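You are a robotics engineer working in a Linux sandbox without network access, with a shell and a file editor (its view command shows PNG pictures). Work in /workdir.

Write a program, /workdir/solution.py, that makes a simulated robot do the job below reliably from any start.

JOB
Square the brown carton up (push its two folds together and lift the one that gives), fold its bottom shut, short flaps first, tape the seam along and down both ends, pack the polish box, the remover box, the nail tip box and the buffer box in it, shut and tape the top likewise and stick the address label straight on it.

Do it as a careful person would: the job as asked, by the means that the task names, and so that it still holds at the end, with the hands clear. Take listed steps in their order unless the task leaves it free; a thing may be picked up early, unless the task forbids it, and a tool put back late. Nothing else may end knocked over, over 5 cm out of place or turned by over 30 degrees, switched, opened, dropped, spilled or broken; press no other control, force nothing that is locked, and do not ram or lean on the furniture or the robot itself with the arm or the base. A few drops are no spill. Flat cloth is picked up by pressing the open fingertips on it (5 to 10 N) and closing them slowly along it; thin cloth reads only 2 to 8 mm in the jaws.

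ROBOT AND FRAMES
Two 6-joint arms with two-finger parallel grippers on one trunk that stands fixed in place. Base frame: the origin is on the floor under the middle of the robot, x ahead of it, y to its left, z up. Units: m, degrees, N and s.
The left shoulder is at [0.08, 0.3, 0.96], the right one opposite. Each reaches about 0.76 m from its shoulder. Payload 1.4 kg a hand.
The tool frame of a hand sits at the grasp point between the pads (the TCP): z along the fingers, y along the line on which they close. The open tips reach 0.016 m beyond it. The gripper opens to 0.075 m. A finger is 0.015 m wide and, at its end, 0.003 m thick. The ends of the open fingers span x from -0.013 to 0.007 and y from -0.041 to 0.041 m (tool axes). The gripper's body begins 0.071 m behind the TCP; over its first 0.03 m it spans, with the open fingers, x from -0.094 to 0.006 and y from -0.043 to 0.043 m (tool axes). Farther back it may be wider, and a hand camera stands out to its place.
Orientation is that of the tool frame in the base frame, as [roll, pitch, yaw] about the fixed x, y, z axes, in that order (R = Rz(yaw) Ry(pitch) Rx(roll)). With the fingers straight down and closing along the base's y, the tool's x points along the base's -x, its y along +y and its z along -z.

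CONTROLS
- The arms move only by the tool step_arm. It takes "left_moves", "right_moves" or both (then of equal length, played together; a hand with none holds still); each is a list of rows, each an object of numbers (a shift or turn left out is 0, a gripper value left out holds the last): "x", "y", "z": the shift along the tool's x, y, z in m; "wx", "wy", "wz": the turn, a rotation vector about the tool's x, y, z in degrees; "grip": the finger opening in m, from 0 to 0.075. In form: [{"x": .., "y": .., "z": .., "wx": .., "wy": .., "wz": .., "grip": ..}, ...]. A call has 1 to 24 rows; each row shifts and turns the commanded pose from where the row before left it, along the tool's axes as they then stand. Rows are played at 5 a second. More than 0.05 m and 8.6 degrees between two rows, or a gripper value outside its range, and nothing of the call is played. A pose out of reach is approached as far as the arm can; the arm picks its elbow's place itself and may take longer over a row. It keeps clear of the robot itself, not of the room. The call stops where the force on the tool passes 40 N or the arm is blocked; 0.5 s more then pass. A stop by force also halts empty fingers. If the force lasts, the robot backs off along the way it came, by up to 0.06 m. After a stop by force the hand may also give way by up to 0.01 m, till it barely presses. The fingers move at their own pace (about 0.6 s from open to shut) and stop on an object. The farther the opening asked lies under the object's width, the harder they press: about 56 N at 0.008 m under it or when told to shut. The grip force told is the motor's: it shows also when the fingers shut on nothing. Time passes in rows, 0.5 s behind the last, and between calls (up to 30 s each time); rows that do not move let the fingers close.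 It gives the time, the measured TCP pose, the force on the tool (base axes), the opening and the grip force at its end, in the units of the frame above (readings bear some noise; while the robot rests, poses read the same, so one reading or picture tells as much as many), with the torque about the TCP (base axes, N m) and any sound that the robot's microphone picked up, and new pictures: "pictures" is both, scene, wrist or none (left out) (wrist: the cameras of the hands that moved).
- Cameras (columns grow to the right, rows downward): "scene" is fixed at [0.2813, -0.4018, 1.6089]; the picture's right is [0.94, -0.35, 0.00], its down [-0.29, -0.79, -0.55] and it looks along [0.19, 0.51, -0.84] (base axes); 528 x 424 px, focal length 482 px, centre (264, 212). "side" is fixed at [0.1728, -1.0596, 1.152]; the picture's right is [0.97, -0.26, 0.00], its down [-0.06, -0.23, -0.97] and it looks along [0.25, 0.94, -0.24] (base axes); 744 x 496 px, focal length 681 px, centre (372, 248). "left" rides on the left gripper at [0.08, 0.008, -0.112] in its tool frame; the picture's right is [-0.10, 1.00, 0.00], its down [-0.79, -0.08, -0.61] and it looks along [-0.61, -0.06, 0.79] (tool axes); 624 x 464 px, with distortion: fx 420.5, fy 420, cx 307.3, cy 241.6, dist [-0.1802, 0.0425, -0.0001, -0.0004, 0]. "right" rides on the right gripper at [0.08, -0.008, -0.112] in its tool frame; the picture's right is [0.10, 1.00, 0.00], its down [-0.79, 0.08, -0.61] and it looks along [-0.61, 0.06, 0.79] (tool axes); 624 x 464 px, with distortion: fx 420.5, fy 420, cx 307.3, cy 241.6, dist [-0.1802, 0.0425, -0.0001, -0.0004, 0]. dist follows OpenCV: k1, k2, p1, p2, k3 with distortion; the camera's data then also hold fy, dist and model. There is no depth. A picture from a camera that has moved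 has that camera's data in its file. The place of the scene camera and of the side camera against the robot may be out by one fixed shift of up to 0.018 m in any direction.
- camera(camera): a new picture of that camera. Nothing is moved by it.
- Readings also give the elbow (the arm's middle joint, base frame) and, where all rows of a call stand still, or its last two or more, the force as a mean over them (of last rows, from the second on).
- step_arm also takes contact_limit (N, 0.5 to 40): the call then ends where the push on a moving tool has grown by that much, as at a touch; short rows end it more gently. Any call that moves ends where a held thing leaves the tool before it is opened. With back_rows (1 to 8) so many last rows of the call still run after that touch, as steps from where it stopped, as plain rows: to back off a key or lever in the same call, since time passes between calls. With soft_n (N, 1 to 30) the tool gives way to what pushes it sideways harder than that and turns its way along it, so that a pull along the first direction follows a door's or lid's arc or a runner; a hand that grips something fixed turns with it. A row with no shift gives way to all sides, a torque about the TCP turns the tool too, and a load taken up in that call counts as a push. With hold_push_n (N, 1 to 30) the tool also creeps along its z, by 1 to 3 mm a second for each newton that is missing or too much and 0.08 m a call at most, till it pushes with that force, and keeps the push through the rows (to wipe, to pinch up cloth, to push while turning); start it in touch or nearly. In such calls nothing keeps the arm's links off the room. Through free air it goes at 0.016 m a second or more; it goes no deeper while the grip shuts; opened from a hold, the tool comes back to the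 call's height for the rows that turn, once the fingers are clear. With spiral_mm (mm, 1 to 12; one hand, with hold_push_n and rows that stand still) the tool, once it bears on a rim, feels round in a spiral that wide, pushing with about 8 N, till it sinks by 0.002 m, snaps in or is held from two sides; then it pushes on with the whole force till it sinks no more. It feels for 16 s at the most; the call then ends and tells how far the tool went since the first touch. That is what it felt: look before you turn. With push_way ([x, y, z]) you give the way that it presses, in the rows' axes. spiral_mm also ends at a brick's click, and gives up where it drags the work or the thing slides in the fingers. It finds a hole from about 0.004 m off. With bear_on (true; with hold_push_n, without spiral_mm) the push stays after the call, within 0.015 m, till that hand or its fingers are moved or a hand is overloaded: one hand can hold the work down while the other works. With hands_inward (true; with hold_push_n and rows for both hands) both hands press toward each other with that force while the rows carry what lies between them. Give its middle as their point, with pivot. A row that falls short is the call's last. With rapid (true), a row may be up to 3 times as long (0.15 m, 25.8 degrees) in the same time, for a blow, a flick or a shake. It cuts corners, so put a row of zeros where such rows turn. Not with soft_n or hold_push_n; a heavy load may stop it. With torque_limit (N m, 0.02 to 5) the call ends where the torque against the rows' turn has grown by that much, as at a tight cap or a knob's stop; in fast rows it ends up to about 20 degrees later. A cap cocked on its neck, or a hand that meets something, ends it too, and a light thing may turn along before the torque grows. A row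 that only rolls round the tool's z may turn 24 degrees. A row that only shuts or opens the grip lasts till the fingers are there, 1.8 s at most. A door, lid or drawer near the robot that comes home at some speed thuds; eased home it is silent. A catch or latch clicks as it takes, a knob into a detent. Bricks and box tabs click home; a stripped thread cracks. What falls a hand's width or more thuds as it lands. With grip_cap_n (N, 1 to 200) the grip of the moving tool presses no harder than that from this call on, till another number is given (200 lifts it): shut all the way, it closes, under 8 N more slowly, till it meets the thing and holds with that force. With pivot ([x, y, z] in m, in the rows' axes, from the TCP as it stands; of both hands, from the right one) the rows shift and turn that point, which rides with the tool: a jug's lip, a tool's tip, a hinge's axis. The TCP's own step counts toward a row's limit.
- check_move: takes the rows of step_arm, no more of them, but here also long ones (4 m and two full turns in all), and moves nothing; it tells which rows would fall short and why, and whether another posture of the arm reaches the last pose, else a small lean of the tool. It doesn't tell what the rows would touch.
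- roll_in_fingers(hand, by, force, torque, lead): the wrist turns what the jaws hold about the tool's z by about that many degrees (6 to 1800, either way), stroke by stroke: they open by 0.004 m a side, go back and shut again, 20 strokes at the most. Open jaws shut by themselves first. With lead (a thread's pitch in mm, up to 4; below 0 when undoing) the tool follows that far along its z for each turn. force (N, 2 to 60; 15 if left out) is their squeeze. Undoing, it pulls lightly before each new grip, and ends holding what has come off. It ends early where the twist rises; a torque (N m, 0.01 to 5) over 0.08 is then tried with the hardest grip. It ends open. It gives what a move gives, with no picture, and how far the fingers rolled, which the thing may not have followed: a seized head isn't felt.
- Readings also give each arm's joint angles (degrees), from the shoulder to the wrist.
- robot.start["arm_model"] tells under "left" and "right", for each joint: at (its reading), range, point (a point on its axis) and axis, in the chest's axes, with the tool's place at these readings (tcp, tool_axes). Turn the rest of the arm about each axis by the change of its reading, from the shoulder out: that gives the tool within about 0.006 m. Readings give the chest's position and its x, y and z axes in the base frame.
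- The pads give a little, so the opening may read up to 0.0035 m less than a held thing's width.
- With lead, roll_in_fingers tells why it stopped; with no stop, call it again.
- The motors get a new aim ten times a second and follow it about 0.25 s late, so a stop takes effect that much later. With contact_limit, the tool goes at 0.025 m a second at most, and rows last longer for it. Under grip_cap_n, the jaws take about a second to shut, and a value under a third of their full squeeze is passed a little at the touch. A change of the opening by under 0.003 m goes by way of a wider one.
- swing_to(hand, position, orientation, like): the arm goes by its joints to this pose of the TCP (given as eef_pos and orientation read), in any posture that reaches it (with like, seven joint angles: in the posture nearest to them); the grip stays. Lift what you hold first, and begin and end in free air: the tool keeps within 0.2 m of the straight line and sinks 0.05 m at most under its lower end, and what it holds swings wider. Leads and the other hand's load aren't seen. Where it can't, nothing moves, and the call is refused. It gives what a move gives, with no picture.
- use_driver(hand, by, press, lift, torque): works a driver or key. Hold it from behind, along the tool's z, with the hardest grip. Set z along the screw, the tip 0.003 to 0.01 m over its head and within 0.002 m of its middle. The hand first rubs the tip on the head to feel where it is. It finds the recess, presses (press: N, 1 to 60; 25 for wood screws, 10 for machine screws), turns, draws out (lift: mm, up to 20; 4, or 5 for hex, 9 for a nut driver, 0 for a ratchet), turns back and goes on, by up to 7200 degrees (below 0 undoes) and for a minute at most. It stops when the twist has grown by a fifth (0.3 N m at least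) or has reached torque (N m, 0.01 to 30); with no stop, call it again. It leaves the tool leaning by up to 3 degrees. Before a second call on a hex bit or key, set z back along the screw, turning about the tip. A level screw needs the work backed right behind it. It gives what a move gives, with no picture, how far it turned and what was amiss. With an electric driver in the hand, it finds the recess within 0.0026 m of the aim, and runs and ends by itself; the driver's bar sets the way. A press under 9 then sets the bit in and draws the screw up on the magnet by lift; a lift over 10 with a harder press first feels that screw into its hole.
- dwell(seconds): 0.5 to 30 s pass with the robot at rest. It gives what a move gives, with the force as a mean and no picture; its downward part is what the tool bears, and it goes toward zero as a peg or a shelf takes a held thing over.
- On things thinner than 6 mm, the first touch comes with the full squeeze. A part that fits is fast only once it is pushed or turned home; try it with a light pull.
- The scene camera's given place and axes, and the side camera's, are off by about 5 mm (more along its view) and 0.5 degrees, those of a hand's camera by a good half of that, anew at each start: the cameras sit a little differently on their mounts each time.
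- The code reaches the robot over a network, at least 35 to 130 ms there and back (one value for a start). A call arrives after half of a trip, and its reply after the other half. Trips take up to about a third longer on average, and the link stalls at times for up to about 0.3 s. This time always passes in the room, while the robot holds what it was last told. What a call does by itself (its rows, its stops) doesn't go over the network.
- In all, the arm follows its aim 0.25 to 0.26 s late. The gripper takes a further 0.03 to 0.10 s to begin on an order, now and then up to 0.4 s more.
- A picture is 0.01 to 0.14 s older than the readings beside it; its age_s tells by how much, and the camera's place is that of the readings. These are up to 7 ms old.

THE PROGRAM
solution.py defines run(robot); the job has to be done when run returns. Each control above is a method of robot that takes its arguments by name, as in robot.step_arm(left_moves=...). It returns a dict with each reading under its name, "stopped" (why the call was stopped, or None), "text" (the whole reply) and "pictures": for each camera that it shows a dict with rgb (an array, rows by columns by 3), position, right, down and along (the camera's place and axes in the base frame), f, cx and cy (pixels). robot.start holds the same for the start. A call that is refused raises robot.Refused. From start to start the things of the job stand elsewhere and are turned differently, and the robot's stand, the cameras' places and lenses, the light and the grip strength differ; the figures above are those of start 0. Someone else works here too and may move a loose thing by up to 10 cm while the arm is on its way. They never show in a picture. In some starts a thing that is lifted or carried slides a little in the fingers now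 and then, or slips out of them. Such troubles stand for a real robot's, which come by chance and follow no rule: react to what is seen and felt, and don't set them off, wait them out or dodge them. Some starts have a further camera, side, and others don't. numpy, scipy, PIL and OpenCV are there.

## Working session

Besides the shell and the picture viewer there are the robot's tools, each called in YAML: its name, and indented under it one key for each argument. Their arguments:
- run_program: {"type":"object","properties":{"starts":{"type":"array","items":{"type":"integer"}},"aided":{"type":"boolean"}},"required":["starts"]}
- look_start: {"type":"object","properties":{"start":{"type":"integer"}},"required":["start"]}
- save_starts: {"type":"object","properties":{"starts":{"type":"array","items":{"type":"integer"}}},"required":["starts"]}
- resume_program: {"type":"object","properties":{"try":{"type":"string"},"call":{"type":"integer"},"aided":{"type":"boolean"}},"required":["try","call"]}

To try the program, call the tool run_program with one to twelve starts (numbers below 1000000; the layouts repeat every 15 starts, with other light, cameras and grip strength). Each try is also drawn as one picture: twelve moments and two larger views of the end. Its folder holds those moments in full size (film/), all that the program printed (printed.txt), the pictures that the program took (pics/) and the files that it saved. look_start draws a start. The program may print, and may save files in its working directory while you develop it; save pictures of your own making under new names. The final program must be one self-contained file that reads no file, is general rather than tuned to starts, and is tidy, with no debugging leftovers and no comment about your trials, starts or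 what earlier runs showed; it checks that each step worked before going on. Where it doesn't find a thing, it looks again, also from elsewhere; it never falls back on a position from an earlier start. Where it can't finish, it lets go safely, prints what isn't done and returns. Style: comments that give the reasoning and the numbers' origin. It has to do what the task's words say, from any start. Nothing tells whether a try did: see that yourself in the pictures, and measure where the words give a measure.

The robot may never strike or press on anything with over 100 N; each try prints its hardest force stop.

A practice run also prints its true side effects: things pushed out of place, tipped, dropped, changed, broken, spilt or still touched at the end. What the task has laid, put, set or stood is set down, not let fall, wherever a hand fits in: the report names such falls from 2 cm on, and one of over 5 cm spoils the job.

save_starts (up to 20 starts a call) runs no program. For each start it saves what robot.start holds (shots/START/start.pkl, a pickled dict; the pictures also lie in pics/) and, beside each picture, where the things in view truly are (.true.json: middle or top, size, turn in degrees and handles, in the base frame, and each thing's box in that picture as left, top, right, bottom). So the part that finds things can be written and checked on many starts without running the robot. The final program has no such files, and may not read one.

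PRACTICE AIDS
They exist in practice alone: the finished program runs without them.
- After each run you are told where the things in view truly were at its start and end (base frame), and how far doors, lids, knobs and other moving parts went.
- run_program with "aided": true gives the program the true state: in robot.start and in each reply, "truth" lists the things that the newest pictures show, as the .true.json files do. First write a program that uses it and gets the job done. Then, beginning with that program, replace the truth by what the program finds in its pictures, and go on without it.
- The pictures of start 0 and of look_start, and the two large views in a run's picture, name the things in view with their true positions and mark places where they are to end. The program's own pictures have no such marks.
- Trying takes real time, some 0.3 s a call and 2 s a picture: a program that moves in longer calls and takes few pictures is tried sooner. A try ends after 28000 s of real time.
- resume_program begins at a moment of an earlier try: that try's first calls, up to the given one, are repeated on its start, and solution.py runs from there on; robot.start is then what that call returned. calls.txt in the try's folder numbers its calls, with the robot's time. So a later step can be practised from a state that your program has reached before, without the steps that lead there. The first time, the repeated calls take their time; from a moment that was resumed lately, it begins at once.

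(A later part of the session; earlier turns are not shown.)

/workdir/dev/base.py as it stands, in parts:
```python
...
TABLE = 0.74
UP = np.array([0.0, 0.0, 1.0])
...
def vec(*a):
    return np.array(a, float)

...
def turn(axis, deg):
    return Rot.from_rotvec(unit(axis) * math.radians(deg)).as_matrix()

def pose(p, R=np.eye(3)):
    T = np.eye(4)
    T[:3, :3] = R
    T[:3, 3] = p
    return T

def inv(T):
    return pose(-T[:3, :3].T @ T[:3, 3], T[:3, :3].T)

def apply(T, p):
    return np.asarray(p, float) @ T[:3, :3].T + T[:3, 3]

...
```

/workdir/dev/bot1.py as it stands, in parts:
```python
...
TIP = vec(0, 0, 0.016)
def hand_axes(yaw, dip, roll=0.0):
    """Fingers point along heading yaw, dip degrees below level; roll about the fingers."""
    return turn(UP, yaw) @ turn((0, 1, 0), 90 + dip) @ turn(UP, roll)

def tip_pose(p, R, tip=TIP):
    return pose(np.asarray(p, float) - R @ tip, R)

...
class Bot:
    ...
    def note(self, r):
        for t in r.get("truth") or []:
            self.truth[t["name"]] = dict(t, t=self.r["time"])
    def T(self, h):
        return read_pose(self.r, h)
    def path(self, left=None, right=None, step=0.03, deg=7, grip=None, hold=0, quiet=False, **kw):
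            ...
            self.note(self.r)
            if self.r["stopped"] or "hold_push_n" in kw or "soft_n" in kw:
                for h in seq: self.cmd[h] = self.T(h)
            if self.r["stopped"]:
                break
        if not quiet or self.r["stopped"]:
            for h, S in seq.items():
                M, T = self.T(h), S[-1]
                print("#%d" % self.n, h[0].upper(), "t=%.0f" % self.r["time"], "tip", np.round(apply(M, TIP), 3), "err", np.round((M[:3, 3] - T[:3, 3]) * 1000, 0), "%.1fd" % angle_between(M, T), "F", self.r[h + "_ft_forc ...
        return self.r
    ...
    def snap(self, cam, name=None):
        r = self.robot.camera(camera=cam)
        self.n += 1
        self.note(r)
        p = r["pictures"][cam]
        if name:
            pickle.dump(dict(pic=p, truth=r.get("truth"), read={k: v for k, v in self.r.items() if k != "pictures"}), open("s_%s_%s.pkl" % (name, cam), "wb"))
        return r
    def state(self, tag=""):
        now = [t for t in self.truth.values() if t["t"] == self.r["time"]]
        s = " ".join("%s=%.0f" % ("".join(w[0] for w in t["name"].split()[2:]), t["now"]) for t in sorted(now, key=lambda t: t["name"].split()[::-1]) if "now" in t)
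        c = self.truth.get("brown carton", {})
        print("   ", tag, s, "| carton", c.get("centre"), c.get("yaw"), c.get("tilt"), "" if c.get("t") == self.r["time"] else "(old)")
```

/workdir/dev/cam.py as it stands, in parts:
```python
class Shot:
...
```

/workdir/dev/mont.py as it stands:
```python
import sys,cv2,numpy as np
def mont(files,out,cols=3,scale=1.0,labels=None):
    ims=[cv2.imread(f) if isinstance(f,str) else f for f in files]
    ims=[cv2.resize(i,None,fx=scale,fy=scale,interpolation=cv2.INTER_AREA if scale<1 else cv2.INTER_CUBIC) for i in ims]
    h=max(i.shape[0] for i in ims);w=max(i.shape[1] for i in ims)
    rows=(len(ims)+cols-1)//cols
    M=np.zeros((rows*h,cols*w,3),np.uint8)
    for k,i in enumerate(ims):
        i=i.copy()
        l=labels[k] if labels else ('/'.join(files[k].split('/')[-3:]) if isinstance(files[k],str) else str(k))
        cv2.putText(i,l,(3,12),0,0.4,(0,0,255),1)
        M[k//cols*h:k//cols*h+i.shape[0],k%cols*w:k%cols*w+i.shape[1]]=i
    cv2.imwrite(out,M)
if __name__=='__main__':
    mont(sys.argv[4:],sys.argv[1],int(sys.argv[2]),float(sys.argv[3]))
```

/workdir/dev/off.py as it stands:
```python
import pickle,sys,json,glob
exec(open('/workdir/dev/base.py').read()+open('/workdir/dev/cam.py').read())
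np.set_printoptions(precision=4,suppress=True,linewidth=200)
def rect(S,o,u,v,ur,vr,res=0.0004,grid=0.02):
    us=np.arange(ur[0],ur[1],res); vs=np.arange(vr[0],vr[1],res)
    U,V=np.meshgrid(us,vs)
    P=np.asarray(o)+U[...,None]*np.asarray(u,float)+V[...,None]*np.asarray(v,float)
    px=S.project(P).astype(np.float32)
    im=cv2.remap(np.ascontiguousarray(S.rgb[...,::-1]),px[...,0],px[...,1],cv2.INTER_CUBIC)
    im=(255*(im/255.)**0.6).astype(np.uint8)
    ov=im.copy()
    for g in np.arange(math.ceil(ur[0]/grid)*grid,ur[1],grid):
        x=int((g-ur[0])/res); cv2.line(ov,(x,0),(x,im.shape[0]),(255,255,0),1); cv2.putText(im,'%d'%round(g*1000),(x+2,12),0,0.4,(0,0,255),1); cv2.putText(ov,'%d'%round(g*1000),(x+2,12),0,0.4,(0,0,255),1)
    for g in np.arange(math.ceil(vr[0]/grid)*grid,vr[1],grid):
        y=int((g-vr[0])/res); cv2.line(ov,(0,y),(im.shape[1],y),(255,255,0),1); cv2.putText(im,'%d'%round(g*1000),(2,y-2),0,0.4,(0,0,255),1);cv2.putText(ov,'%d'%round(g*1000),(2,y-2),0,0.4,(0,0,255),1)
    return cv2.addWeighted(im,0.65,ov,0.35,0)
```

run_program:
  starts: [0]
  aided: true

```text
start 0: the program ran to its end; ended at 45 s after 24 calls; force stops 0; side effects: none; picture: runs/003_start0/film.png
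truly, at the start (base frame, m): brown carton middle [0.474, 0.01, 0.742], turned -90.0 degrees; polish box middle [0.404, 0.431, 0.763], turned -95.0 degrees; brown carton inside top [0.432, 0.01, 0.818], turned -90.0 degrees; remover box middle [0.486, 0.424, 0.765], turned -95.0 degrees; nail tip box middle [0.394, 0.309, 0.757], turned -95.0 degrees; buffer box middle [0.476, 0.302, 0.759], turned -95.0 degrees; address label middle [0.59, 0.341, 0.821], turned -95.0 degrees; brown carton front bottom flap middle [0.388, 0.01, 0.742], turned to 0.0 degrees (shut 90.0, open 0.0); brown carton left bottom flap middle [0.392, 0.04, 0.748], turned to 0.0 degrees (shut 90.0, open 0.0); brown carton back bottom flap middle [0.388, -0.14, 0.751], turned to 0.0 degrees (shut 90.0, open 0.0); brown carton right bottom flap middle [0.392, -0.17, 0.744], turned to -0.0 degrees (shut 90.0, open 0.0); brown carton left wall middle [0.474, 0.04, 0.748], turned to 2.0 degrees (shut 90.0, open 0.0); brown carton back wall middle [0.475, -0.14, 0.751], turned to 178.0 degrees (shut 90.0, open 0.0); brown carton right wall middle [0.475, -0.17, 0.744], turned to 2.0 degrees (shut 90.0, open 0.0); green work board middle [0.524, 0.366, 0.743], turned -95.0 degrees; brown carton left top flap middle [0.557, 0.04, 0.748], turned to 0.0 degrees (shut 90.0, open 0.0)
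truly, at the end (base frame, m): brown carton middle [0.474, 0.01, 0.742], turned -90.0 degrees; polish box middle [0.404, 0.431, 0.763], turned -95.0 degrees; brown carton inside top [0.432, 0.01, 0.818], turned -90.0 degrees; remover box middle [0.486, 0.424, 0.765], turned -95.0 degrees; nail tip box middle [0.394, 0.309, 0.757], turned -95.0 degrees; buffer box middle [0.476, 0.302, 0.759], turned -95.0 degrees; address label middle [0.59, 0.341, 0.821], turned -95.0 degrees; brown carton left wall middle [0.474, 0.04, 0.748], turned to 2.0 degrees (shut 90.0, open 0.0); brown carton left bottom flap middle [0.392, 0.04, 0.748], turned to 0.0 degrees (shut 90.0, open 0.0); brown carton left top flap middle [0.557, 0.04, 0.748], turned to 0.0 degrees (shut 90.0, open 0.0); brown carton right wall middle [0.475, -0.17, 0.744], turned to 2.0 degrees (shut 90.0, open 0.0); brown carton back wall middle [0.475, -0.14, 0.751], turned to 178.0 degrees (shut 90.0, open 0.0); brown carton front bottom flap middle [0.388, 0.01, 0.742], turned to 0.0 degrees (shut 90.0, open 0.0); brown carton right bottom flap middle [0.392, -0.17, 0.744], turned to -0.0 degrees (shut 90.0, open 0.0); brown carton front top flap middle [0.561, 0.01, 0.742], turned to 0.0 degrees (shut 90.0, open 0.0); brown carton back bottom flap middle [0.388, -0.14, 0.751], turned to 0.0 degrees (shut 90.0, open 0.0)
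truly, parts that move: brown carton front bottom flap turns from 90 (shut) to 0 (open) degrees: 0 at the start, 0 to 0 on the way, 0 at the end; brown carton left bottom flap turns from 90 (shut) to 0 (open) degrees: 0 at the start, 0 to 0 on the way, 0 at the end; brown carton back bottom flap turns from 90 (shut) to 0 (open) degrees: 0 at the start, 0 to 0 on the way, 0 at the end; brown carton right bottom flap turns from 90 (shut) to 0 (open) degrees: -0 at the start, -0 to -0 on the way, -0 at the end; brown carton left wall turns from 90 (shut) to 0 (open) degrees: 2 at the start, 2 to 2 on the way, 2 at the end; brown carton back wall turns from 90 (shut) to 0 (open) degrees: 178 at the start, 178 to 178 on the way, 178 at the end; brown carton right wall turns from 90 (shut) to 0 (open) degrees: 2 at the start, 2 to 2 on the way, 2 at the end; brown carton left top flap turns from 90 (shut) to 0 (open) degrees: 0 at the start, 0 to 0 on the way, 0 at the end
743] err [ 1. -1.  1.] 0.4d F [-1.9, 1.0, 0.7] w 0.0003  
#6 R t=9 tip [ 0.474 -0.252  0.76 ] err [-0. -2. -1.] 0.6d F [0.2, -0.2, -0.7] w 0.0002  
     fbf=0 lbf=0 rbf=-0 ltf=0 bw=178 lw=2 rw=2 | carton [0.474, 0.01, 0.742] -90.0 0 
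#7 R t=10 tip [ 0.474 -0.242  0.762] err [ 0. -2. -1.] 0.5d F [2.1, -0.4, -0.2] w 0.0002  
     bbf=0 lbf=0 rbf=-0 ltf=0 bw=178 lw=2 rw=2 | carton [0.474, 0.01, 0.742] -90.0 0 
#8 R t=12 tip [ 0.473 -0.237  0.77 ] err [-1. -3. -2.] 1.2d F [1.8, -0.2, -1.0] w 0.0002  
     bbf=0 lbf=0 rbf=-0 ltf=0 bw=178 lw=2 rw=2 | carton [0.474, 0.01, 0.742] -90.0 0 
#10 R t=14 tip [ 0.474 -0.221  0.816] err [-0. -1. -3.] 0.9d F [2.9, -1.0, 0.4] w 0.0002  
     bbf=0 fbf=0 lbf=0 rbf=-0 ltf=0 bw=178 lw=2 rw=2 | carton [0.474, 0.01, 0.742] -90.0 0 
#11 L t=16 tip [0.474 0.12  0.743] err [0. 0. 1.] 0.2d F [-1.1, -0.2, -0.7] w 0.0003  
#11 R t=16 tip [ 0.473 -0.156  0.881] err [-1.  0. -3.] 0.8d F [0.9, -0.1, 0.1] w 0.0002  
     bbf=0 fbf=0 lbf=0 rbf=-0 ftf=0 ltf=0 bw=178 lw=2 rw=2 | carton [0.474, 0.01, 0.742] -90.0 0 
#13 L t=18 tip [0.474 0.12  0.743] err [ 0. -0.  0.] 0.3d F [0.8, 0.7, -0.8] w 0.0003  
#13 R t=18 tip [ 0.476 -0.101  0.896] err [ 2. -1. -1.] 0.9d F [0.5, -0.5, -0.1] w 0.0002  
     bbf=0 fbf=0 lbf=0 btf=0 ftf=0 ltf=0 bw=178 lw=2 rw=2 | carton [0.474, 0.01, 0.742] -90.0 0 
#16 R t=20 tip [ 0.476 -0.167  0.877] err [ 2.  0. -1.] 1.2d F [1.5, 0.6, -0.6] w 0.0002  
    back60 bbf=0 fbf=0 lbf=0 rbf=-0 ftf=0 ltf=0 bw=178 lw=2 rw=2 | carton [0.474, 0.01, 0.742] -90.0 0 
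#17 R t=21 tip [ 0.476 -0.201  0.847] err [ 2.  1. -1.] 1.1d F [0.4, -0.5, -0.1] w 0.0002  
    back40 bbf=0 fbf=0 lbf=0 rbf=-0 ftf=0 ltf=0 bw=178 lw=2 rw=2 | carton [0.474, 0.01, 0.742] -90.0 0 
#18 L t=25 tip [0.474 0.121 0.743] err [-0.  1.  0.] 0.4d F [-0.6, -0.7, 1.3] w 0.0003  
#18 R t=25 tip [ 0.472 -0.032  0.875] err [-2.  0. -3.] 0.9d F [-2.9, -1.4, -0.5] w 0.0002  
    120 bbf=0 fbf=0 lbf=0 btf=0 ftf=0 ltf=0 bw=178 lw=2 rw=2 | carton [0.474, 0.01, 0.742] -90.0 0 
#20 R t=28 tip [ 0.475 -0.185  0.864] err [ 1.  1. -1.] 1.1d F [0.4, 0.9, 0.7] w 0.0002  
    back50 bbf=0 fbf=0 lbf=0 rbf=-0 ftf=0 ltf=0 bw=178 lw=2 rw=2 | carton [0.474, 0.01, 0.742] -90.0 0 
    dwell bbf=0 fbf=0 lbf=0 rbf=-0 ftf=0 ltf=0 bw=178 lw=2 rw=2 | carton [0.474, 0.01, 0.742] -90.0 0 
    dwell bbf=0 fbf=0 lbf=0 rbf=-0 ftf=0 ltf=0 bw=178 lw=2 rw=2 | carton [0.474, 0.01, 0.742] -90.0 0 
    dwell bbf=0 fbf=0 lbf=0 rbf=-0 ftf=0 ltf=0 bw=178 lw=2 rw=2 | carton [0.474, 0.01, 0.742] -90.0 0
```

```bash
cd /workdir; cut -c1-300 runs/003_start0/printed.txt | head -12; python3 dev/mont.py v/a.png 2 0.9 $(ls runs/003_start0/pics/*side.png | sed -n '2,3p')
```

```text
#1 L t=3 tip [0.474 0.135 0.803] err [-0. -0.  3.] 0.5d F [-1.8, -0.3, -0.1] w 0.0003  
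#1 R t=3 tip [ 0.473 -0.265  0.799] err [-1. -3. -1.] 0.2d F [-2.8, 0.7, 0.7] w 0.0002  
#2 L t=4 tip [0.475 0.135 0.762] err [1. 0. 2.] 0.5d F [0.5, -1.0, 1.4] w 0.0003  
#2 R t=4 tip [ 0.472 -0.262  0.763] err [-2. -0.  3.] 0.1d F [0.5, -0.9, 0.1] w 0.0002  
#3 L t=6 tip [0.474 0.135 0.74 ] err [-0.  0. 20.] 0.3d F [0.9, -0.3, 2.0] w 0.0003 stopped in row 8 (left hand): the force on the tool changed by as much as was asked; the commanded pose now lies on the row's line, as far along as the tool got 
#4 R t=7 tip [ 0.471 -0.26   0.76 ] err [-3.  1. 40.] 0.9d F [-1.2, 0.8, 0.2] w 0.0002 stopped in row 4 (right hand): the force on the tool changed by as much as was asked; the commanded pose now lies on the row's line, as far along as the tool got 
time: 7.4
left_eef_pos: [0.471, 0.1388, 0.7557]
left_orientation: [-164.9, 9.5, -177.7]
left_ft_force: [1.2, 0.7, 1.3]
left_wrist_torque: [0.03, 0.01, 0.0]
left_gripper_width: 0.0003
```

View /workdir/v/a.png

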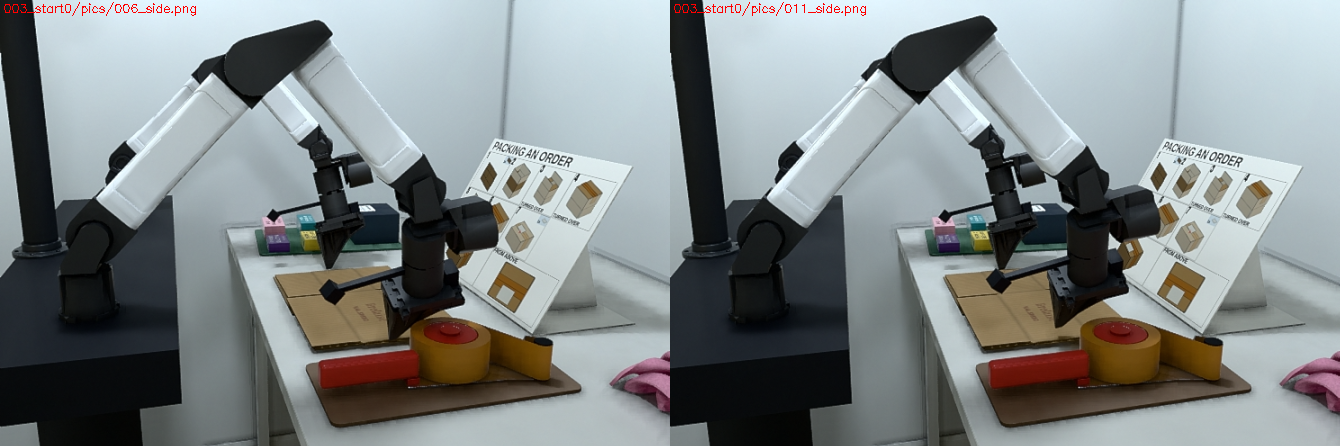

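```bash
cd /workdir; python3 -c "
exec(open('dev/off.py').read())
sys.path.insert(0,'dev')
from mont import mont
ims=[]
for s in range(15):
  st=pickle.load(open(f'shots/{s}/start.pkl','rb'))
  a=rect(Shot(st['pictures']['scene']),(0,0,0.745),(0,-1,0),(-1,0,0),(-0.6,0.7),(-0.95,-0.1),res=0.0025,grid=0.1)
  S=Shot(st['pictures']['scene']); S.rgb=np.full_like(S.rgb,255)
  m=rect(S,(0,0,0.745),(0,-1,0),(-1,0,0),(-0.6,0.7),(-0.95,-0.1),res=0.0025,grid=10)
  b=rect(Shot(st['pictures']['side']),(0,0,0.745),(0,-1,0),(-1,0,0),(-0.6,0.7),(-0.95,-0.1),res=0.0025,grid=0.1)
  ims.append(np.where(m[...,:1]>250,a,b))
mont(ims,'v/a.png',3)
"

```

```text
(no output)
```

View /workdir/v/a.png

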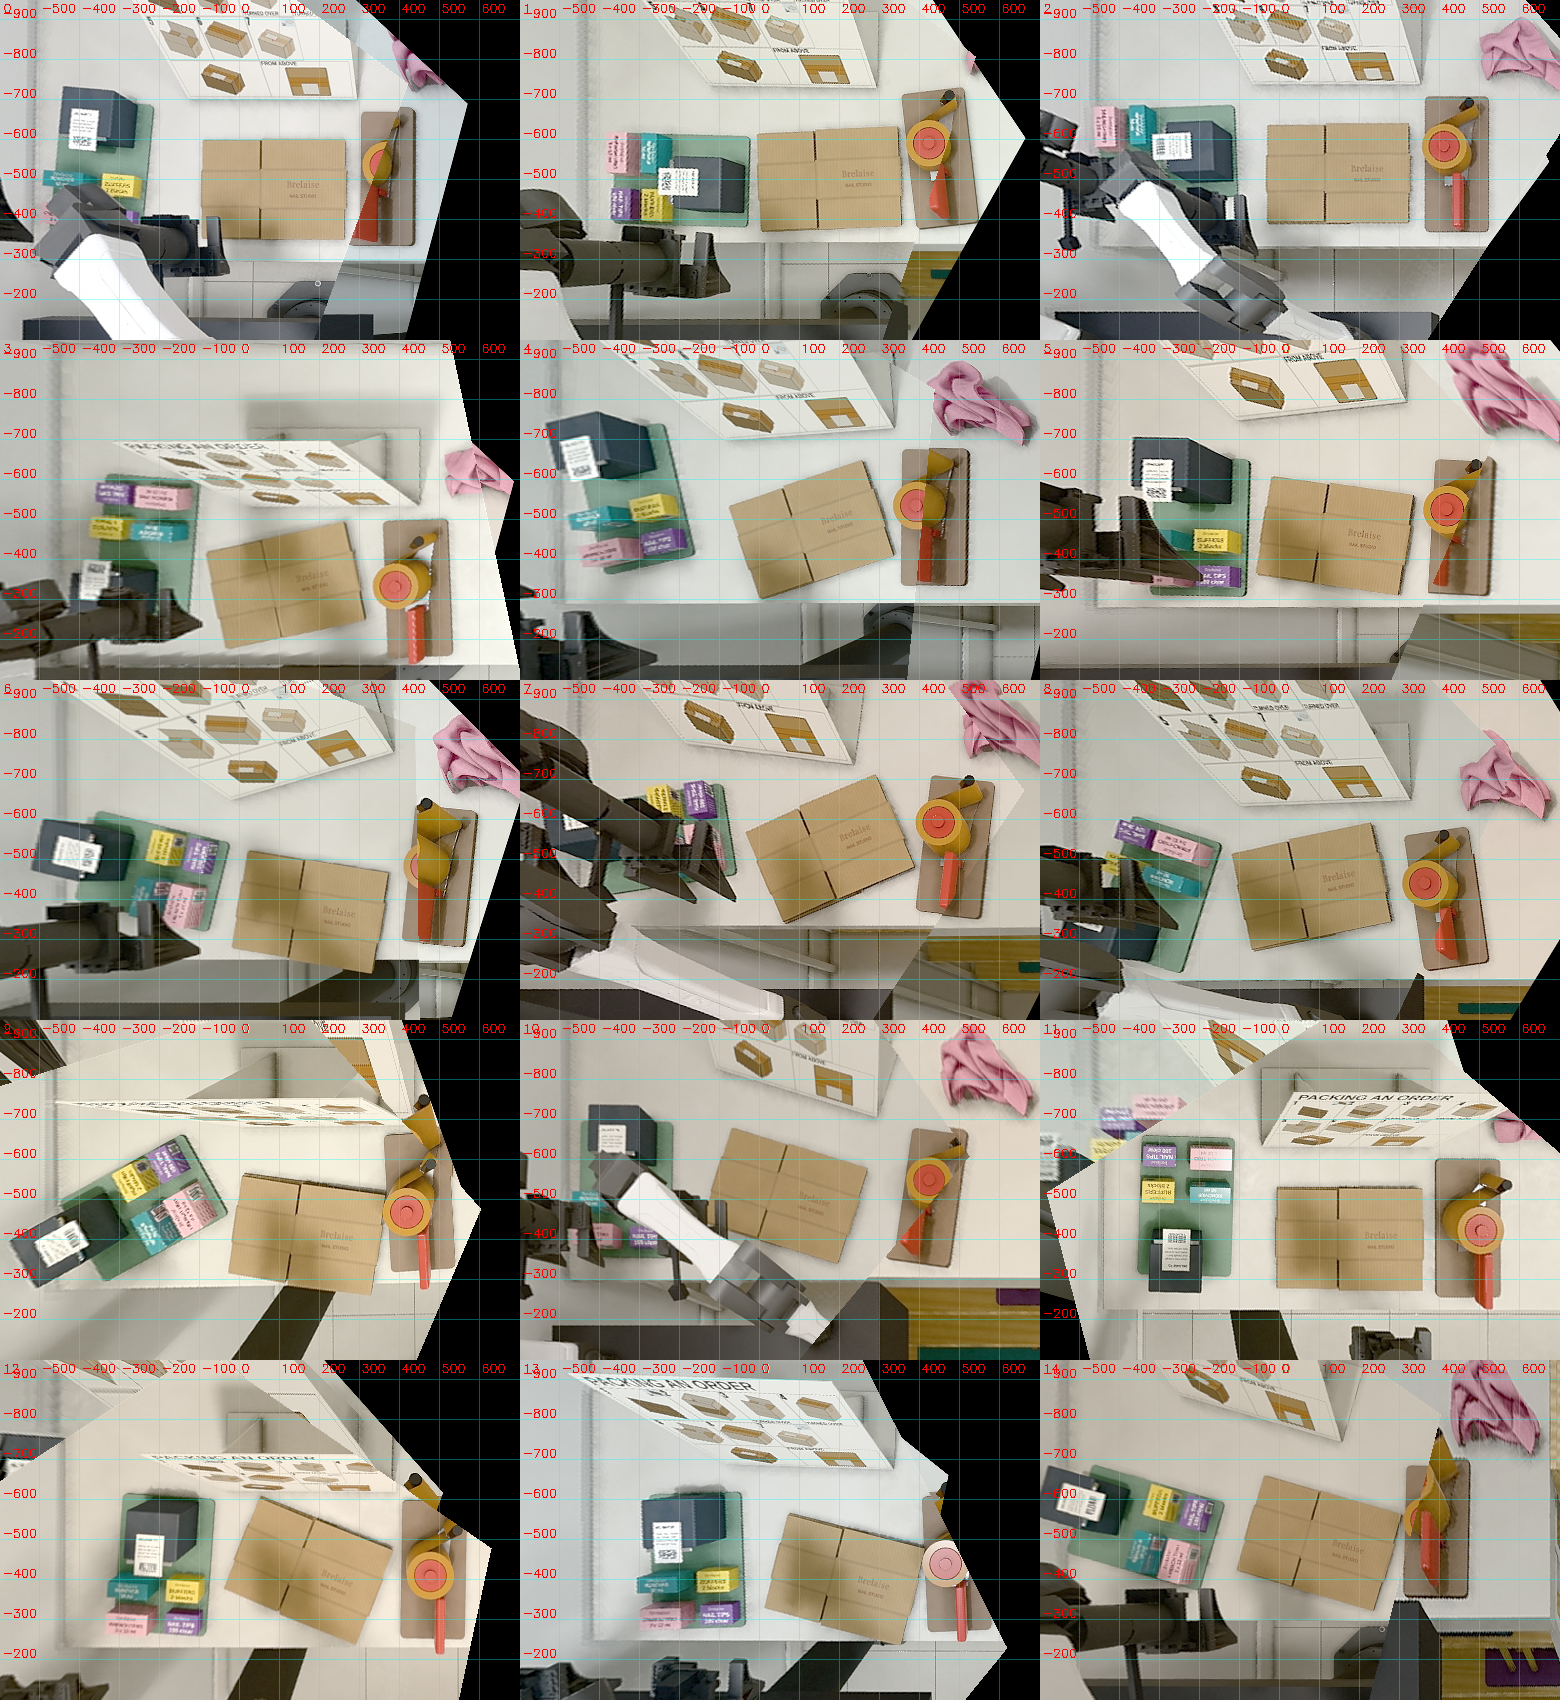

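```bash
cd /workdir; sed -i 's/self.r\["stopped"\] or "", self/(self.r["stopped"] or "")[:70], self/' dev/bot1.py; cat > dev/e2.py <<'E'

def run(robot):
    b = Bot(robot)
    c = b.truth["brown carton"]
    C = pose((c["centre"][0], c["centre"][1], TABLE), turn(UP, c["yaw"] + 90))   # x: tube axis, y: length
    X = vec(1, 0, 0)
    def L(y, z, lean, x=0): return C @ tip_pose((x, y, z), turn(X, -lean) @ hand_axes(0, 80))
    def R(y, z, lean, x=0): return C @ tip_pose((x, y, z), turn(X, lean) @ hand_axes(0, 80))
    def at(h): return apply(inv(C), apply(b.T(h), TIP))
    b.path(left=L(0.125, 0.06, 5), right=R(-0.268, 0.06, 5), grip=0.0, quiet=True)
    b.path(left=L(0.125, 0.02, 5), right=R(-0.268, 0.02, 5), quiet=True)
    b.path(left=L(0.125, -0.02, 5), contact_limit=5, step=0.004)
    b.path(right=R(-0.268, -0.02, 5), contact_limit=5, step=0.004)
    zl = at("left")[2] + 0.002; zr = at("right")[2] + 0.002
    b.path(left=L(0.110, zl, 5), right=R(-0.268, zr, 5), step=0.005); b.state()
    b.path(right=R(-0.235, zr, 5), step=0.003, contact_limit=5); b.state()
    yr = at("right")[1]
    b.path(right=R(yr + 0.004, zr + 0.012, 8), step=0.003); b.state()
    b.path(right=R(yr + 0.010, zr + 0.030, 20), step=0.003); b.state()
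    b.snap("side")
    def arc(a, r=0.135): return R(-0.105 - r * math.cos(math.radians(a)) - 0.005 * math.sin(math.radians(a)), zr + r * math.sin(math.radians(a)), 30)
    b.path(right=[arc(18, 0.145), arc(28)], step=0.006); b.state()
    b.path(right=[arc(a) for a in (35, 45, 55, 65)], left=[L(0.110, zl, l) for l in (8, 12, 20, 30)], step=0.012, quiet=True); b.state()
    b.path(right=[arc(a) for a in (75, 90)], left=[L(0.110, zl, l) for l in (33, 36)], step=0.012); b.state()
    b.snap("side")
    b.path(right=[arc(a) for a in (80, 70, 60)], step=0.012, quiet=True); b.state("back60")
    b.path(right=[arc(a) for a in (50, 40)], step=0.012, quiet=True); b.state("back40")
    b.path(right=[arc(a) for a in (50, 60, 70, 80, 90, 100, 110, 120)], left=[L(0.110, zl, l) for l in (40, 45, 50, 55, 58)], step=0.012); b.state("120")
    b.snap("side")
    b.path(right=[arc(a) for a in (110, 100, 90, 80, 70, 60, 50)], step=0.012, quiet=True); b.state("back50")
    for i in range(3):
        b.r = robot.dwell(seconds=5); b.note(b.r); b.state("dwell")
    b.snap("side")
E
cat dev/base.py dev/cam.py dev/bot1.py dev/e2.py > solution.py
```

```text
(no output)
```

run_program:
  starts: [0]
  aided: true

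```text
start 0: the program ran to its end; ended at 49 s after 22 calls; force stops 0; side effects: none; picture: runs/004_start0/film.png
truly, at the start (base frame, m): brown carton middle [0.474, 0.01, 0.742], turned -90.0 degrees; polish box middle [0.404, 0.431, 0.763], turned -95.0 degrees; brown carton inside top [0.432, 0.01, 0.818], turned -90.0 degrees; remover box middle [0.486, 0.424, 0.765], turned -95.0 degrees; nail tip box middle [0.394, 0.309, 0.757], turned -95.0 degrees; buffer box middle [0.476, 0.302, 0.759], turned -95.0 degrees; address label middle [0.59, 0.341, 0.821], turned -95.0 degrees; brown carton front bottom flap middle [0.388, 0.01, 0.742], turned to 0.0 degrees (shut 90.0, open 0.0); brown carton left bottom flap middle [0.392, 0.04, 0.748], turned to 0.0 degrees (shut 90.0, open 0.0); brown carton back bottom flap middle [0.388, -0.14, 0.751], turned to 0.0 degrees (shut 90.0, open 0.0); brown carton right bottom flap middle [0.392, -0.17, 0.744], turned to -0.0 degrees (shut 90.0, open 0.0); brown carton left wall middle [0.474, 0.04, 0.748], turned to 2.0 degrees (shut 90.0, open 0.0); brown carton back wall middle [0.475, -0.14, 0.751], turned to 178.0 degrees (shut 90.0, open 0.0); brown carton right wall middle [0.475, -0.17, 0.744], turned to 2.0 degrees (shut 90.0, open 0.0); green work board middle [0.524, 0.366, 0.743], turned -95.0 degrees; brown carton left top flap middle [0.557, 0.04, 0.748], turned to 0.0 degrees (shut 90.0, open 0.0)
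truly, at the end (base frame, m): brown carton middle [0.476, 0.019, 0.742], turned -90.0 degrees; polish box middle [0.404, 0.431, 0.763], turned -95.0 degrees; brown carton inside top [0.433, 0.019, 0.818], turned -90.0 degrees; remover box middle [0.486, 0.424, 0.765], turned -95.0 degrees; nail tip box middle [0.394, 0.309, 0.757], turned -95.0 degrees; buffer box middle [0.476, 0.302, 0.759], turned -95.0 degrees; address label middle [0.59, 0.341, 0.821], turned -95.0 degrees; brown carton left wall middle [0.476, 0.049, 0.748], turned to 2.0 degrees (shut 90.0, open 0.0); brown carton right wall middle [0.475, -0.161, 0.744], turned to 2.0 degrees (shut 90.0, open 0.0); brown carton left bottom flap middle [0.393, 0.049, 0.748], turned to 0.0 degrees (shut 90.0, open 0.0); brown carton back wall middle [0.475, -0.131, 0.751], turned to 178.0 degrees (shut 90.0, open 0.0); brown carton left top flap middle [0.558, 0.048, 0.748], turned to 0.0 degrees (shut 90.0, open 0.0); brown carton right bottom flap middle [0.392, -0.161, 0.744], turned to -0.0 degrees (shut 90.0, open 0.0); brown carton right top flap middle [0.557, -0.162, 0.744], turned to -0.0 degrees (shut 90.0, open 0.0); brown carton front bottom flap middle [0.389, 0.019, 0.742], turned to 0.0 degrees (shut 90.0, open 0.0); brown carton back bottom flap middle [0.388, -0.131, 0.751], turned to 0.0 degrees (shut 90.0, open 0.0)
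truly, parts that move: brown carton front bottom flap turns from 90 (shut) to 0 (open) degrees: 0 at the start, 0 to 0 on the way, 0 at the end; brown carton left bottom flap turns from 90 (shut) to 0 (open) degrees: 0 at the start, 0 to 0 on the way, 0 at the end; brown carton back bottom flap turns from 90 (shut) to 0 (open) degrees: 0 at the start, 0 to 0 on the way, 0 at the end; brown carton right bottom flap turns from 90 (shut) to 0 (open) degrees: -0 at the start, -0 to -0 on the way, -0 at the end; brown carton left wall turns from 90 (shut) to 0 (open) degrees: 2 at the start, 2 to 2 on the way, 2 at the end; brown carton back wall turns from 90 (shut) to 0 (open) degrees: 178 at the start, 178 to 178 on the way, 178 at the end; brown carton right wall turns from 90 (shut) to 0 (open) degrees: 2 at the start, 2 to 2 on the way, 2 at the end; brown carton left top flap turns from 90 (shut) to 0 (open) degrees: 0 at the start, 0 to 0 on the way, 0 at the end
much 
#4 R t=8 tip [ 0.473 -0.259  0.74 ] err [-1. -1. 21.] 0.3d F [-0.9, -0.1, 0.9] w 0.0002 stopped in row 9 (right hand): the force on the tool changed by as muc 
#5 L t=10 tip [0.475 0.12  0.744] err [ 1. -0.  1.] 0.3d F [-2.0, 1.6, -0.6] w 0.0003  
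#5 R t=10 tip [ 0.476 -0.258  0.742] err [ 2. -0. -0.] 0.3d F [1.2, 0.2, -0.5] w 0.0002  
     fbf=0 lbf=0 rbf=-0 ltf=0 bw=178 lw=2 rw=2 | carton [0.474, 0.01, 0.742] -90.0 0 
#6 R t=13 tip [ 0.474 -0.238  0.742] err [ -0. -12.  -0.] 2.7d F [-0.4, 0.1, 0.0] w 0.0002 stopped in row 12 (right hand): the force on the tool changed by as mu 
     fbf=0 lbf=0 rbf=-0 ltf=0 bw=178 lw=2 rw=2 | carton [0.476, 0.02, 0.742] -91.0 0 
#7 R t=14 tip [ 0.473 -0.235  0.753] err [-1. -1. -1.] 0.5d F [-1.5, -1.3, -0.5] w 0.0002  
     fbf=0 lbf=0 rbf=-0 ltf=0 bw=178 lw=2 rw=2 | carton [0.476, 0.021, 0.744] -91.0 1 
#8 R t=16 tip [ 0.475 -0.226  0.773] err [1. 1. 0.] 0.6d F [1.3, 0.1, -0.5] w 0.0002  
     bbf=0 fbf=0 lbf=0 rbf=-0 ltf=0 bw=178 lw=2 rw=2 | carton [0.476, 0.021, 0.742] -91.0 0 
#10 R t=18 tip [ 0.473 -0.214  0.806] err [-1.  2.  0.] 0.7d F [2.7, -0.2, -1.2] w 0.0002  
     bbf=0 fbf=0 lbf=0 rbf=-0 ltf=0 bw=178 lw=2 rw=2 | carton [0.476, 0.021, 0.742] -91.0 0 
     bbf=0 fbf=0 lbf=0 rbf=-0 ftf=0 ltf=0 bw=178 lw=2 rw=2 | carton [0.476, 0.019, 0.742] -90.0 0 
#12 L t=22 tip [0.476 0.125 0.744] err [2. 5. 1.] 1.7d F [-0.8, 0.7, 1.1] w 0.0003  
#12 R t=22 tip [ 0.473 -0.098  0.879] err [-1.  2.  2.] 0.7d F [-1.0, -0.2, 0.4] w 0.0002  
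     bbf=0 fbf=0 lbf=0 btf=0 ftf=0 ltf=0 bw=178 lw=2 rw=2 | carton [0.476, 0.019, 0.742] -90.0 0 
    back60 bbf=0 fbf=0 lbf=0 rbf=-0 ftf=0 ltf=0 bw=178 lw=2 rw=2 | carton [0.476, 0.019, 0.742] -90.0 0 
    back40 bbf=0 fbf=0 lbf=0 rbf=-0 ftf=0 ltf=0 bw=178 lw=2 rw=2 | carton [0.476, 0.019, 0.742] -90.0 0 
#16 L t=29 tip [0.476 0.125 0.744] err [2. 4. 1.] 1.4d F [-0.2, -1.0, 0.5] w 0.0003  
#16 R t=29 tip [ 0.474 -0.03   0.863] err [0. 2. 3.] 0.7d F [-1.8, 0.0, -0.2] w 0.0002  
    120 bbf=0 fbf=0 lbf=0 btf=0 ftf=0 ltf=0 bw=178 lw=2 rw=2 | carton [0.476, 0.019, 0.742] -90.0 0 
    back50 bbf=0 fbf=0 lbf=0 rbf=-0 ftf=0 ltf=0 bw=178 lw=2 rw=2 | carton [0.476, 0.019, 0.742] -90.0 0 
    dwell bbf=0 fbf=0 lbf=0 rbf=-0 ftf=0 ltf=0 bw=178 lw=2 rw=2 | carton [0.476, 0.019, 0.742] -90.0 0 
    dwell bbf=0 fbf=0 lbf=0 rbf=-0 ftf=0 ltf=0 bw=178 lw=2 rw=2 | carton [0.476, 0.019, 0.742] -90.0 0 
    dwell bbf=0 fbf=0 lbf=0 rbf=-0 ftf=0 ltf=0 bw=178 lw=2 rw=2 | carton [0.476, 0.019, 0.742] -90.0 0
```

```bash
cd /workdir; cat > dev/last.sh <<'E'
#!/bin/bash
# montage of the pictures of the newest try: last.sh [pattern] [cols] [scale]
d=$(ls -d /workdir/runs/* | tail -1)
python3 /workdir/dev/mont.py /workdir/v/a.png ${2:-2} ${3:-0.9} $(ls $d/pics/*${1:-}.png | grep -v '/000_')
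E
chmod +x dev/last.sh; dev/last.sh
```

```text
(no output)
```

View /workdir/v/a.png

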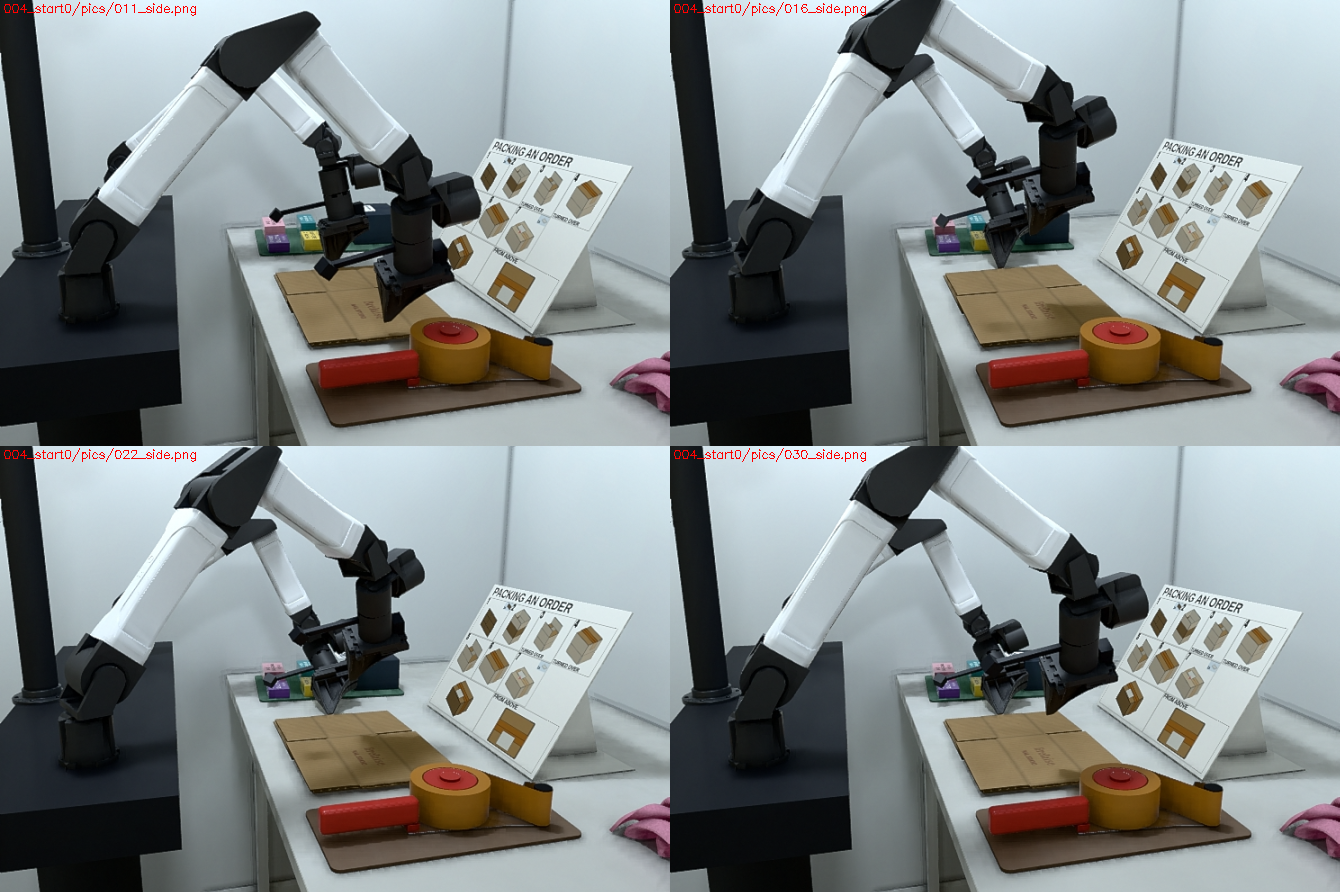

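```bash
cd /workdir; cat > dev/e2.py <<'E'

def run(robot):
    b = Bot(robot)
    c = b.truth["brown carton"]
    C = pose((c["centre"][0], c["centre"][1], TABLE), turn(UP, c["yaw"] + 90))   # x: tube axis, y: length
    X = vec(1, 0, 0)
    def L(y, z, lean, x=0): return C @ tip_pose((x, y, z), turn(X, -lean) @ hand_axes(0, 80))
    def R(y, z, lean, x=0): return C @ tip_pose((x, y, z), turn(X, lean) @ hand_axes(0, 80))
    def at(h): return apply(inv(C), apply(b.T(h), TIP))
    zl = at("left")[2] + 0.001; zr = at("right")[2] + 0.001
    b.path(left=L(0.100, zl, 5), right=R(-0.25, zr, 5), step=0.005); b.state()
    b.path(left=L(0.088, zl, 5), right=R(-0.24, zr, 5), step=0.005); b.state()
    def arc(a, r=0.135, lean=30): return R(-0.105 - r * math.cos(math.radians(a)) - 0.005 * math.sin(math.radians(a)), zr + r * math.sin(math.radians(a)), lean)
    b.path(right=arc(4, lean=7), step=0.003); b.state()
    b.path(right=arc(10, lean=12), step=0.003); b.state()
    b.path(right=arc(20, lean=20), step=0.006); b.state()
    b.snap("side")
    if b.truth["brown carton left wall"]["now"] < 5: return
    b.path(right=[arc(a) for a in (35, 45, 55, 65)], left=[L(0.105, zl, l) for l in (8, 12, 20, 30)], step=0.012, quiet=True); b.state()
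    b.path(right=[arc(a) for a in (75, 90)], left=[L(0.105, zl, l) for l in (33, 36)], step=0.012); b.state()
    b.snap("side")
    b.path(right=[arc(a) for a in (80, 70, 60)], step=0.012, quiet=True); b.state("back60")
    b.path(right=[arc(a) for a in (50, 40)], step=0.012, quiet=True); b.state("back40")
    b.path(right=[arc(a) for a in (50, 60, 70, 80, 90, 100, 110, 120)], left=[L(0.105, zl, l) for l in (40, 45, 50, 55, 58)], step=0.012); b.state("120")
    b.snap("side")
    b.path(right=[arc(a) for a in (110, 100, 90, 80, 70, 60, 50)], step=0.012, quiet=True); b.state("back50")
    for i in range(2):
        b.r = robot.dwell(seconds=5); b.note(b.r); b.state("dwell")
    b.snap("side")
E
cat dev/base.py dev/cam.py dev/bot1.py dev/e2.py > solution.py
```

```text
(no output)
```

resume_program:
  try: "004_start0"
  call: 4
  aided: true

```text
start 0: the program ran to its end; ended at 16 s after 6 calls; force stops 0; side effects: order right is still touched; order left is still touched; picture: runs/005_start0/film.png
truly, at the start (base frame, m): brown carton middle [0.474, 0.01, 0.742], turned -90.0 degrees; polish box middle [0.404, 0.431, 0.763], turned -95.0 degrees; brown carton inside top [0.432, 0.01, 0.818], turned -90.0 degrees; remover box middle [0.486, 0.424, 0.765], turned -95.0 degrees; nail tip box middle [0.394, 0.309, 0.757], turned -95.0 degrees; buffer box middle [0.476, 0.302, 0.759], turned -95.0 degrees; address label middle [0.59, 0.341, 0.821], turned -95.0 degrees; brown carton front bottom flap middle [0.388, 0.01, 0.742], turned to 0.0 degrees (shut 90.0, open 0.0); brown carton left bottom flap middle [0.392, 0.04, 0.748], turned to 0.0 degrees (shut 90.0, open 0.0); brown carton back bottom flap middle [0.388, -0.14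, 0.751], turned to 0.0 degrees (shut 90.0, open 0.0); brown carton right bottom flap middle [0.392, -0.17, 0.744], turned to -0.0 degrees (shut 90.0, open 0.0); brown carton left wall middle [0.474, 0.04, 0.748], turned to 2.0 degrees (shut 90.0, open 0.0); brown carton back wall middle [0.475, -0.14, 0.751], turned to 178.0 degrees (shut 90.0, open 0.0); brown carton right wall middle [0.475, -0.17, 0.744], turned to 2.0 degrees (shut 90.0, open 0.0); green work board middle [0.524, 0.366, 0.743], turned -95.0 degrees; brown carton left top flap middle [0.557, 0.04, 0.748], turned to 0.0 degrees (shut 90.0, open 0.0)
truly, at the end (base frame, m): brown carton middle [0.474, 0.011, 0.753], turned -90.0 degrees; polish box middle [0.404, 0.431, 0.763], turned -95.0 degrees; brown carton inside top [0.432, 0.02, 0.83], turned -90.0 degrees; remover box middle [0.486, 0.424, 0.765], turned -95.0 degrees; nail tip box middle [0.394, 0.309, 0.757], turned -95.0 degrees; buffer box middle [0.476, 0.302, 0.759], turned -95.0 degrees; address label middle [0.59, 0.341, 0.821], turned -95.0 degrees; brown carton left wall middle [0.474, 0.042, 0.756], turned to 2.0 degrees (shut 90.0, open 0.0); brown carton right wall middle [0.473, -0.168, 0.776], turned to 2.0 degrees (shut 90.0, open 0.0); brown carton left bottom flap middle [0.391, 0.042, 0.756], turned to 0.0 degrees (shut 90.0, open 0.0); brown carton back wall middle [0.473, -0.137, 0.779], turned to 178.0 degrees (shut 90.0, open 0.0); red tape gun middle [0.484, -0.354, 0.775], turned 0.0 degrees; brown carton right bottom flap middle [0.391, -0.167, 0.776], turned to -0.0 degrees (shut 90.0, open 0.0); brown carton left top flap middle [0.556, 0.042, 0.756], turned to 0.0 degrees (shut 90.0, open 0.0); brown carton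 right top flap middle [0.556, -0.168, 0.776], turned to -0.0 degrees (shut 90.0, open 0.0); brown work board middle [0.5, -0.36, 0.743], turned -90.0 degrees
truly, parts that move: brown carton front bottom flap turns from 90 (shut) to 0 (open) degrees: 0 at the start, 0 to 0 on the way, 0 at the end; brown carton left bottom flap turns from 90 (shut) to 0 (open) degrees: 0 at the start, 0 to 0 on the way, 0 at the end; brown carton back bottom flap turns from 90 (shut) to 0 (open) degrees: 0 at the start, 0 to 0 on the way, 0 at the end; brown carton right bottom flap turns from 90 (shut) to 0 (open) degrees: -0 at the start, -0 to -0 on the way, -0 at the end; brown carton left wall turns from 90 (shut) to 0 (open) degrees: 2 at the start, 2 to 2 on the way, 2 at the end; brown carton back wall turns from 90 (shut) to 0 (open) degrees: 178 at the start, 178 to 178 on the way, 178 at the end; brown carton right wall turns from 90 (shut) to 0 (open) degrees: 2 at the start, 2 to 2 on the way, 2 at the end; brown carton left top flap turns from 90 (shut) to 0 (open) degrees: 0 at the start, 0 to 0 on the way, 0 at the end
#1 L t=10 tip [0.474 0.115 0.743] err [-0.  5.  1.] 1.2d F [-1.0, 2.5, -0.4] w 0.0003  
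#1 R t=10 tip [ 0.474 -0.246  0.74 ] err [ 0. -5. -2.] 1.3d F [-2.5, -3.5, 2.0] w 0.0002  
     bbf=0 lbf=0 rbf=-0 ltf=0 bw=178 lw=2 rw=2 | carton [0.474, 0.011, 0.742] -90.0 0 
#2 L t=11 tip [0.473 0.114 0.743] err [-1. 15.  1.] 3.9d F [-2.0, 6.7, 1.6] w 0.0003  
#2 R t=11 tip [ 0.474 -0.245  0.74 ] err [ -0. -14.  -2.] 3.5d F [1.7, -5.7, 5.1] w 0.0002  
     bbf=0 lbf=0 rbf=-0 ltf=0 bw=178 lw=2 rw=2 | carton [0.474, 0.011, 0.742] -90.0 0 
#3 R t=12 tip [ 0.472 -0.245  0.746] err [ -2. -13.  -4.] 4.1d F [-1.4, -5.2, 0.5] w 0.0002  
     fbf=0 lbf=0 rbf=-0 ltf=0 bw=178 lw=2 rw=2 | carton [0.474, 0.011, 0.743] -90.0 1 
#4 R t=14 tip [ 0.472 -0.243  0.761] err [ -2. -13.  -4.] 3.9d F [1.6, -3.5, -0.7] w 0.0002  
     fbf=0 lbf=0 rbf=-0 ltf=0 bw=178 lw=2 rw=2 | carton [0.473, 0.011, 0.747] -90.0 3 
#5 R t=15 tip [ 0.473 -0.24   0.782] err [ -1. -15.  -5.] 5.0d F [-0.1, -4.8, -0.8] w 0.0002  
     fbf=0 lbf=0 rbf=-0 ltf=0 bw=178 lw=2 rw=2 | carton [0.474, 0.011, 0.753] -90.0 6
```

```bash
cd /workdir; dev/last.sh "" 2 0.8
```

```text
(no output)
```

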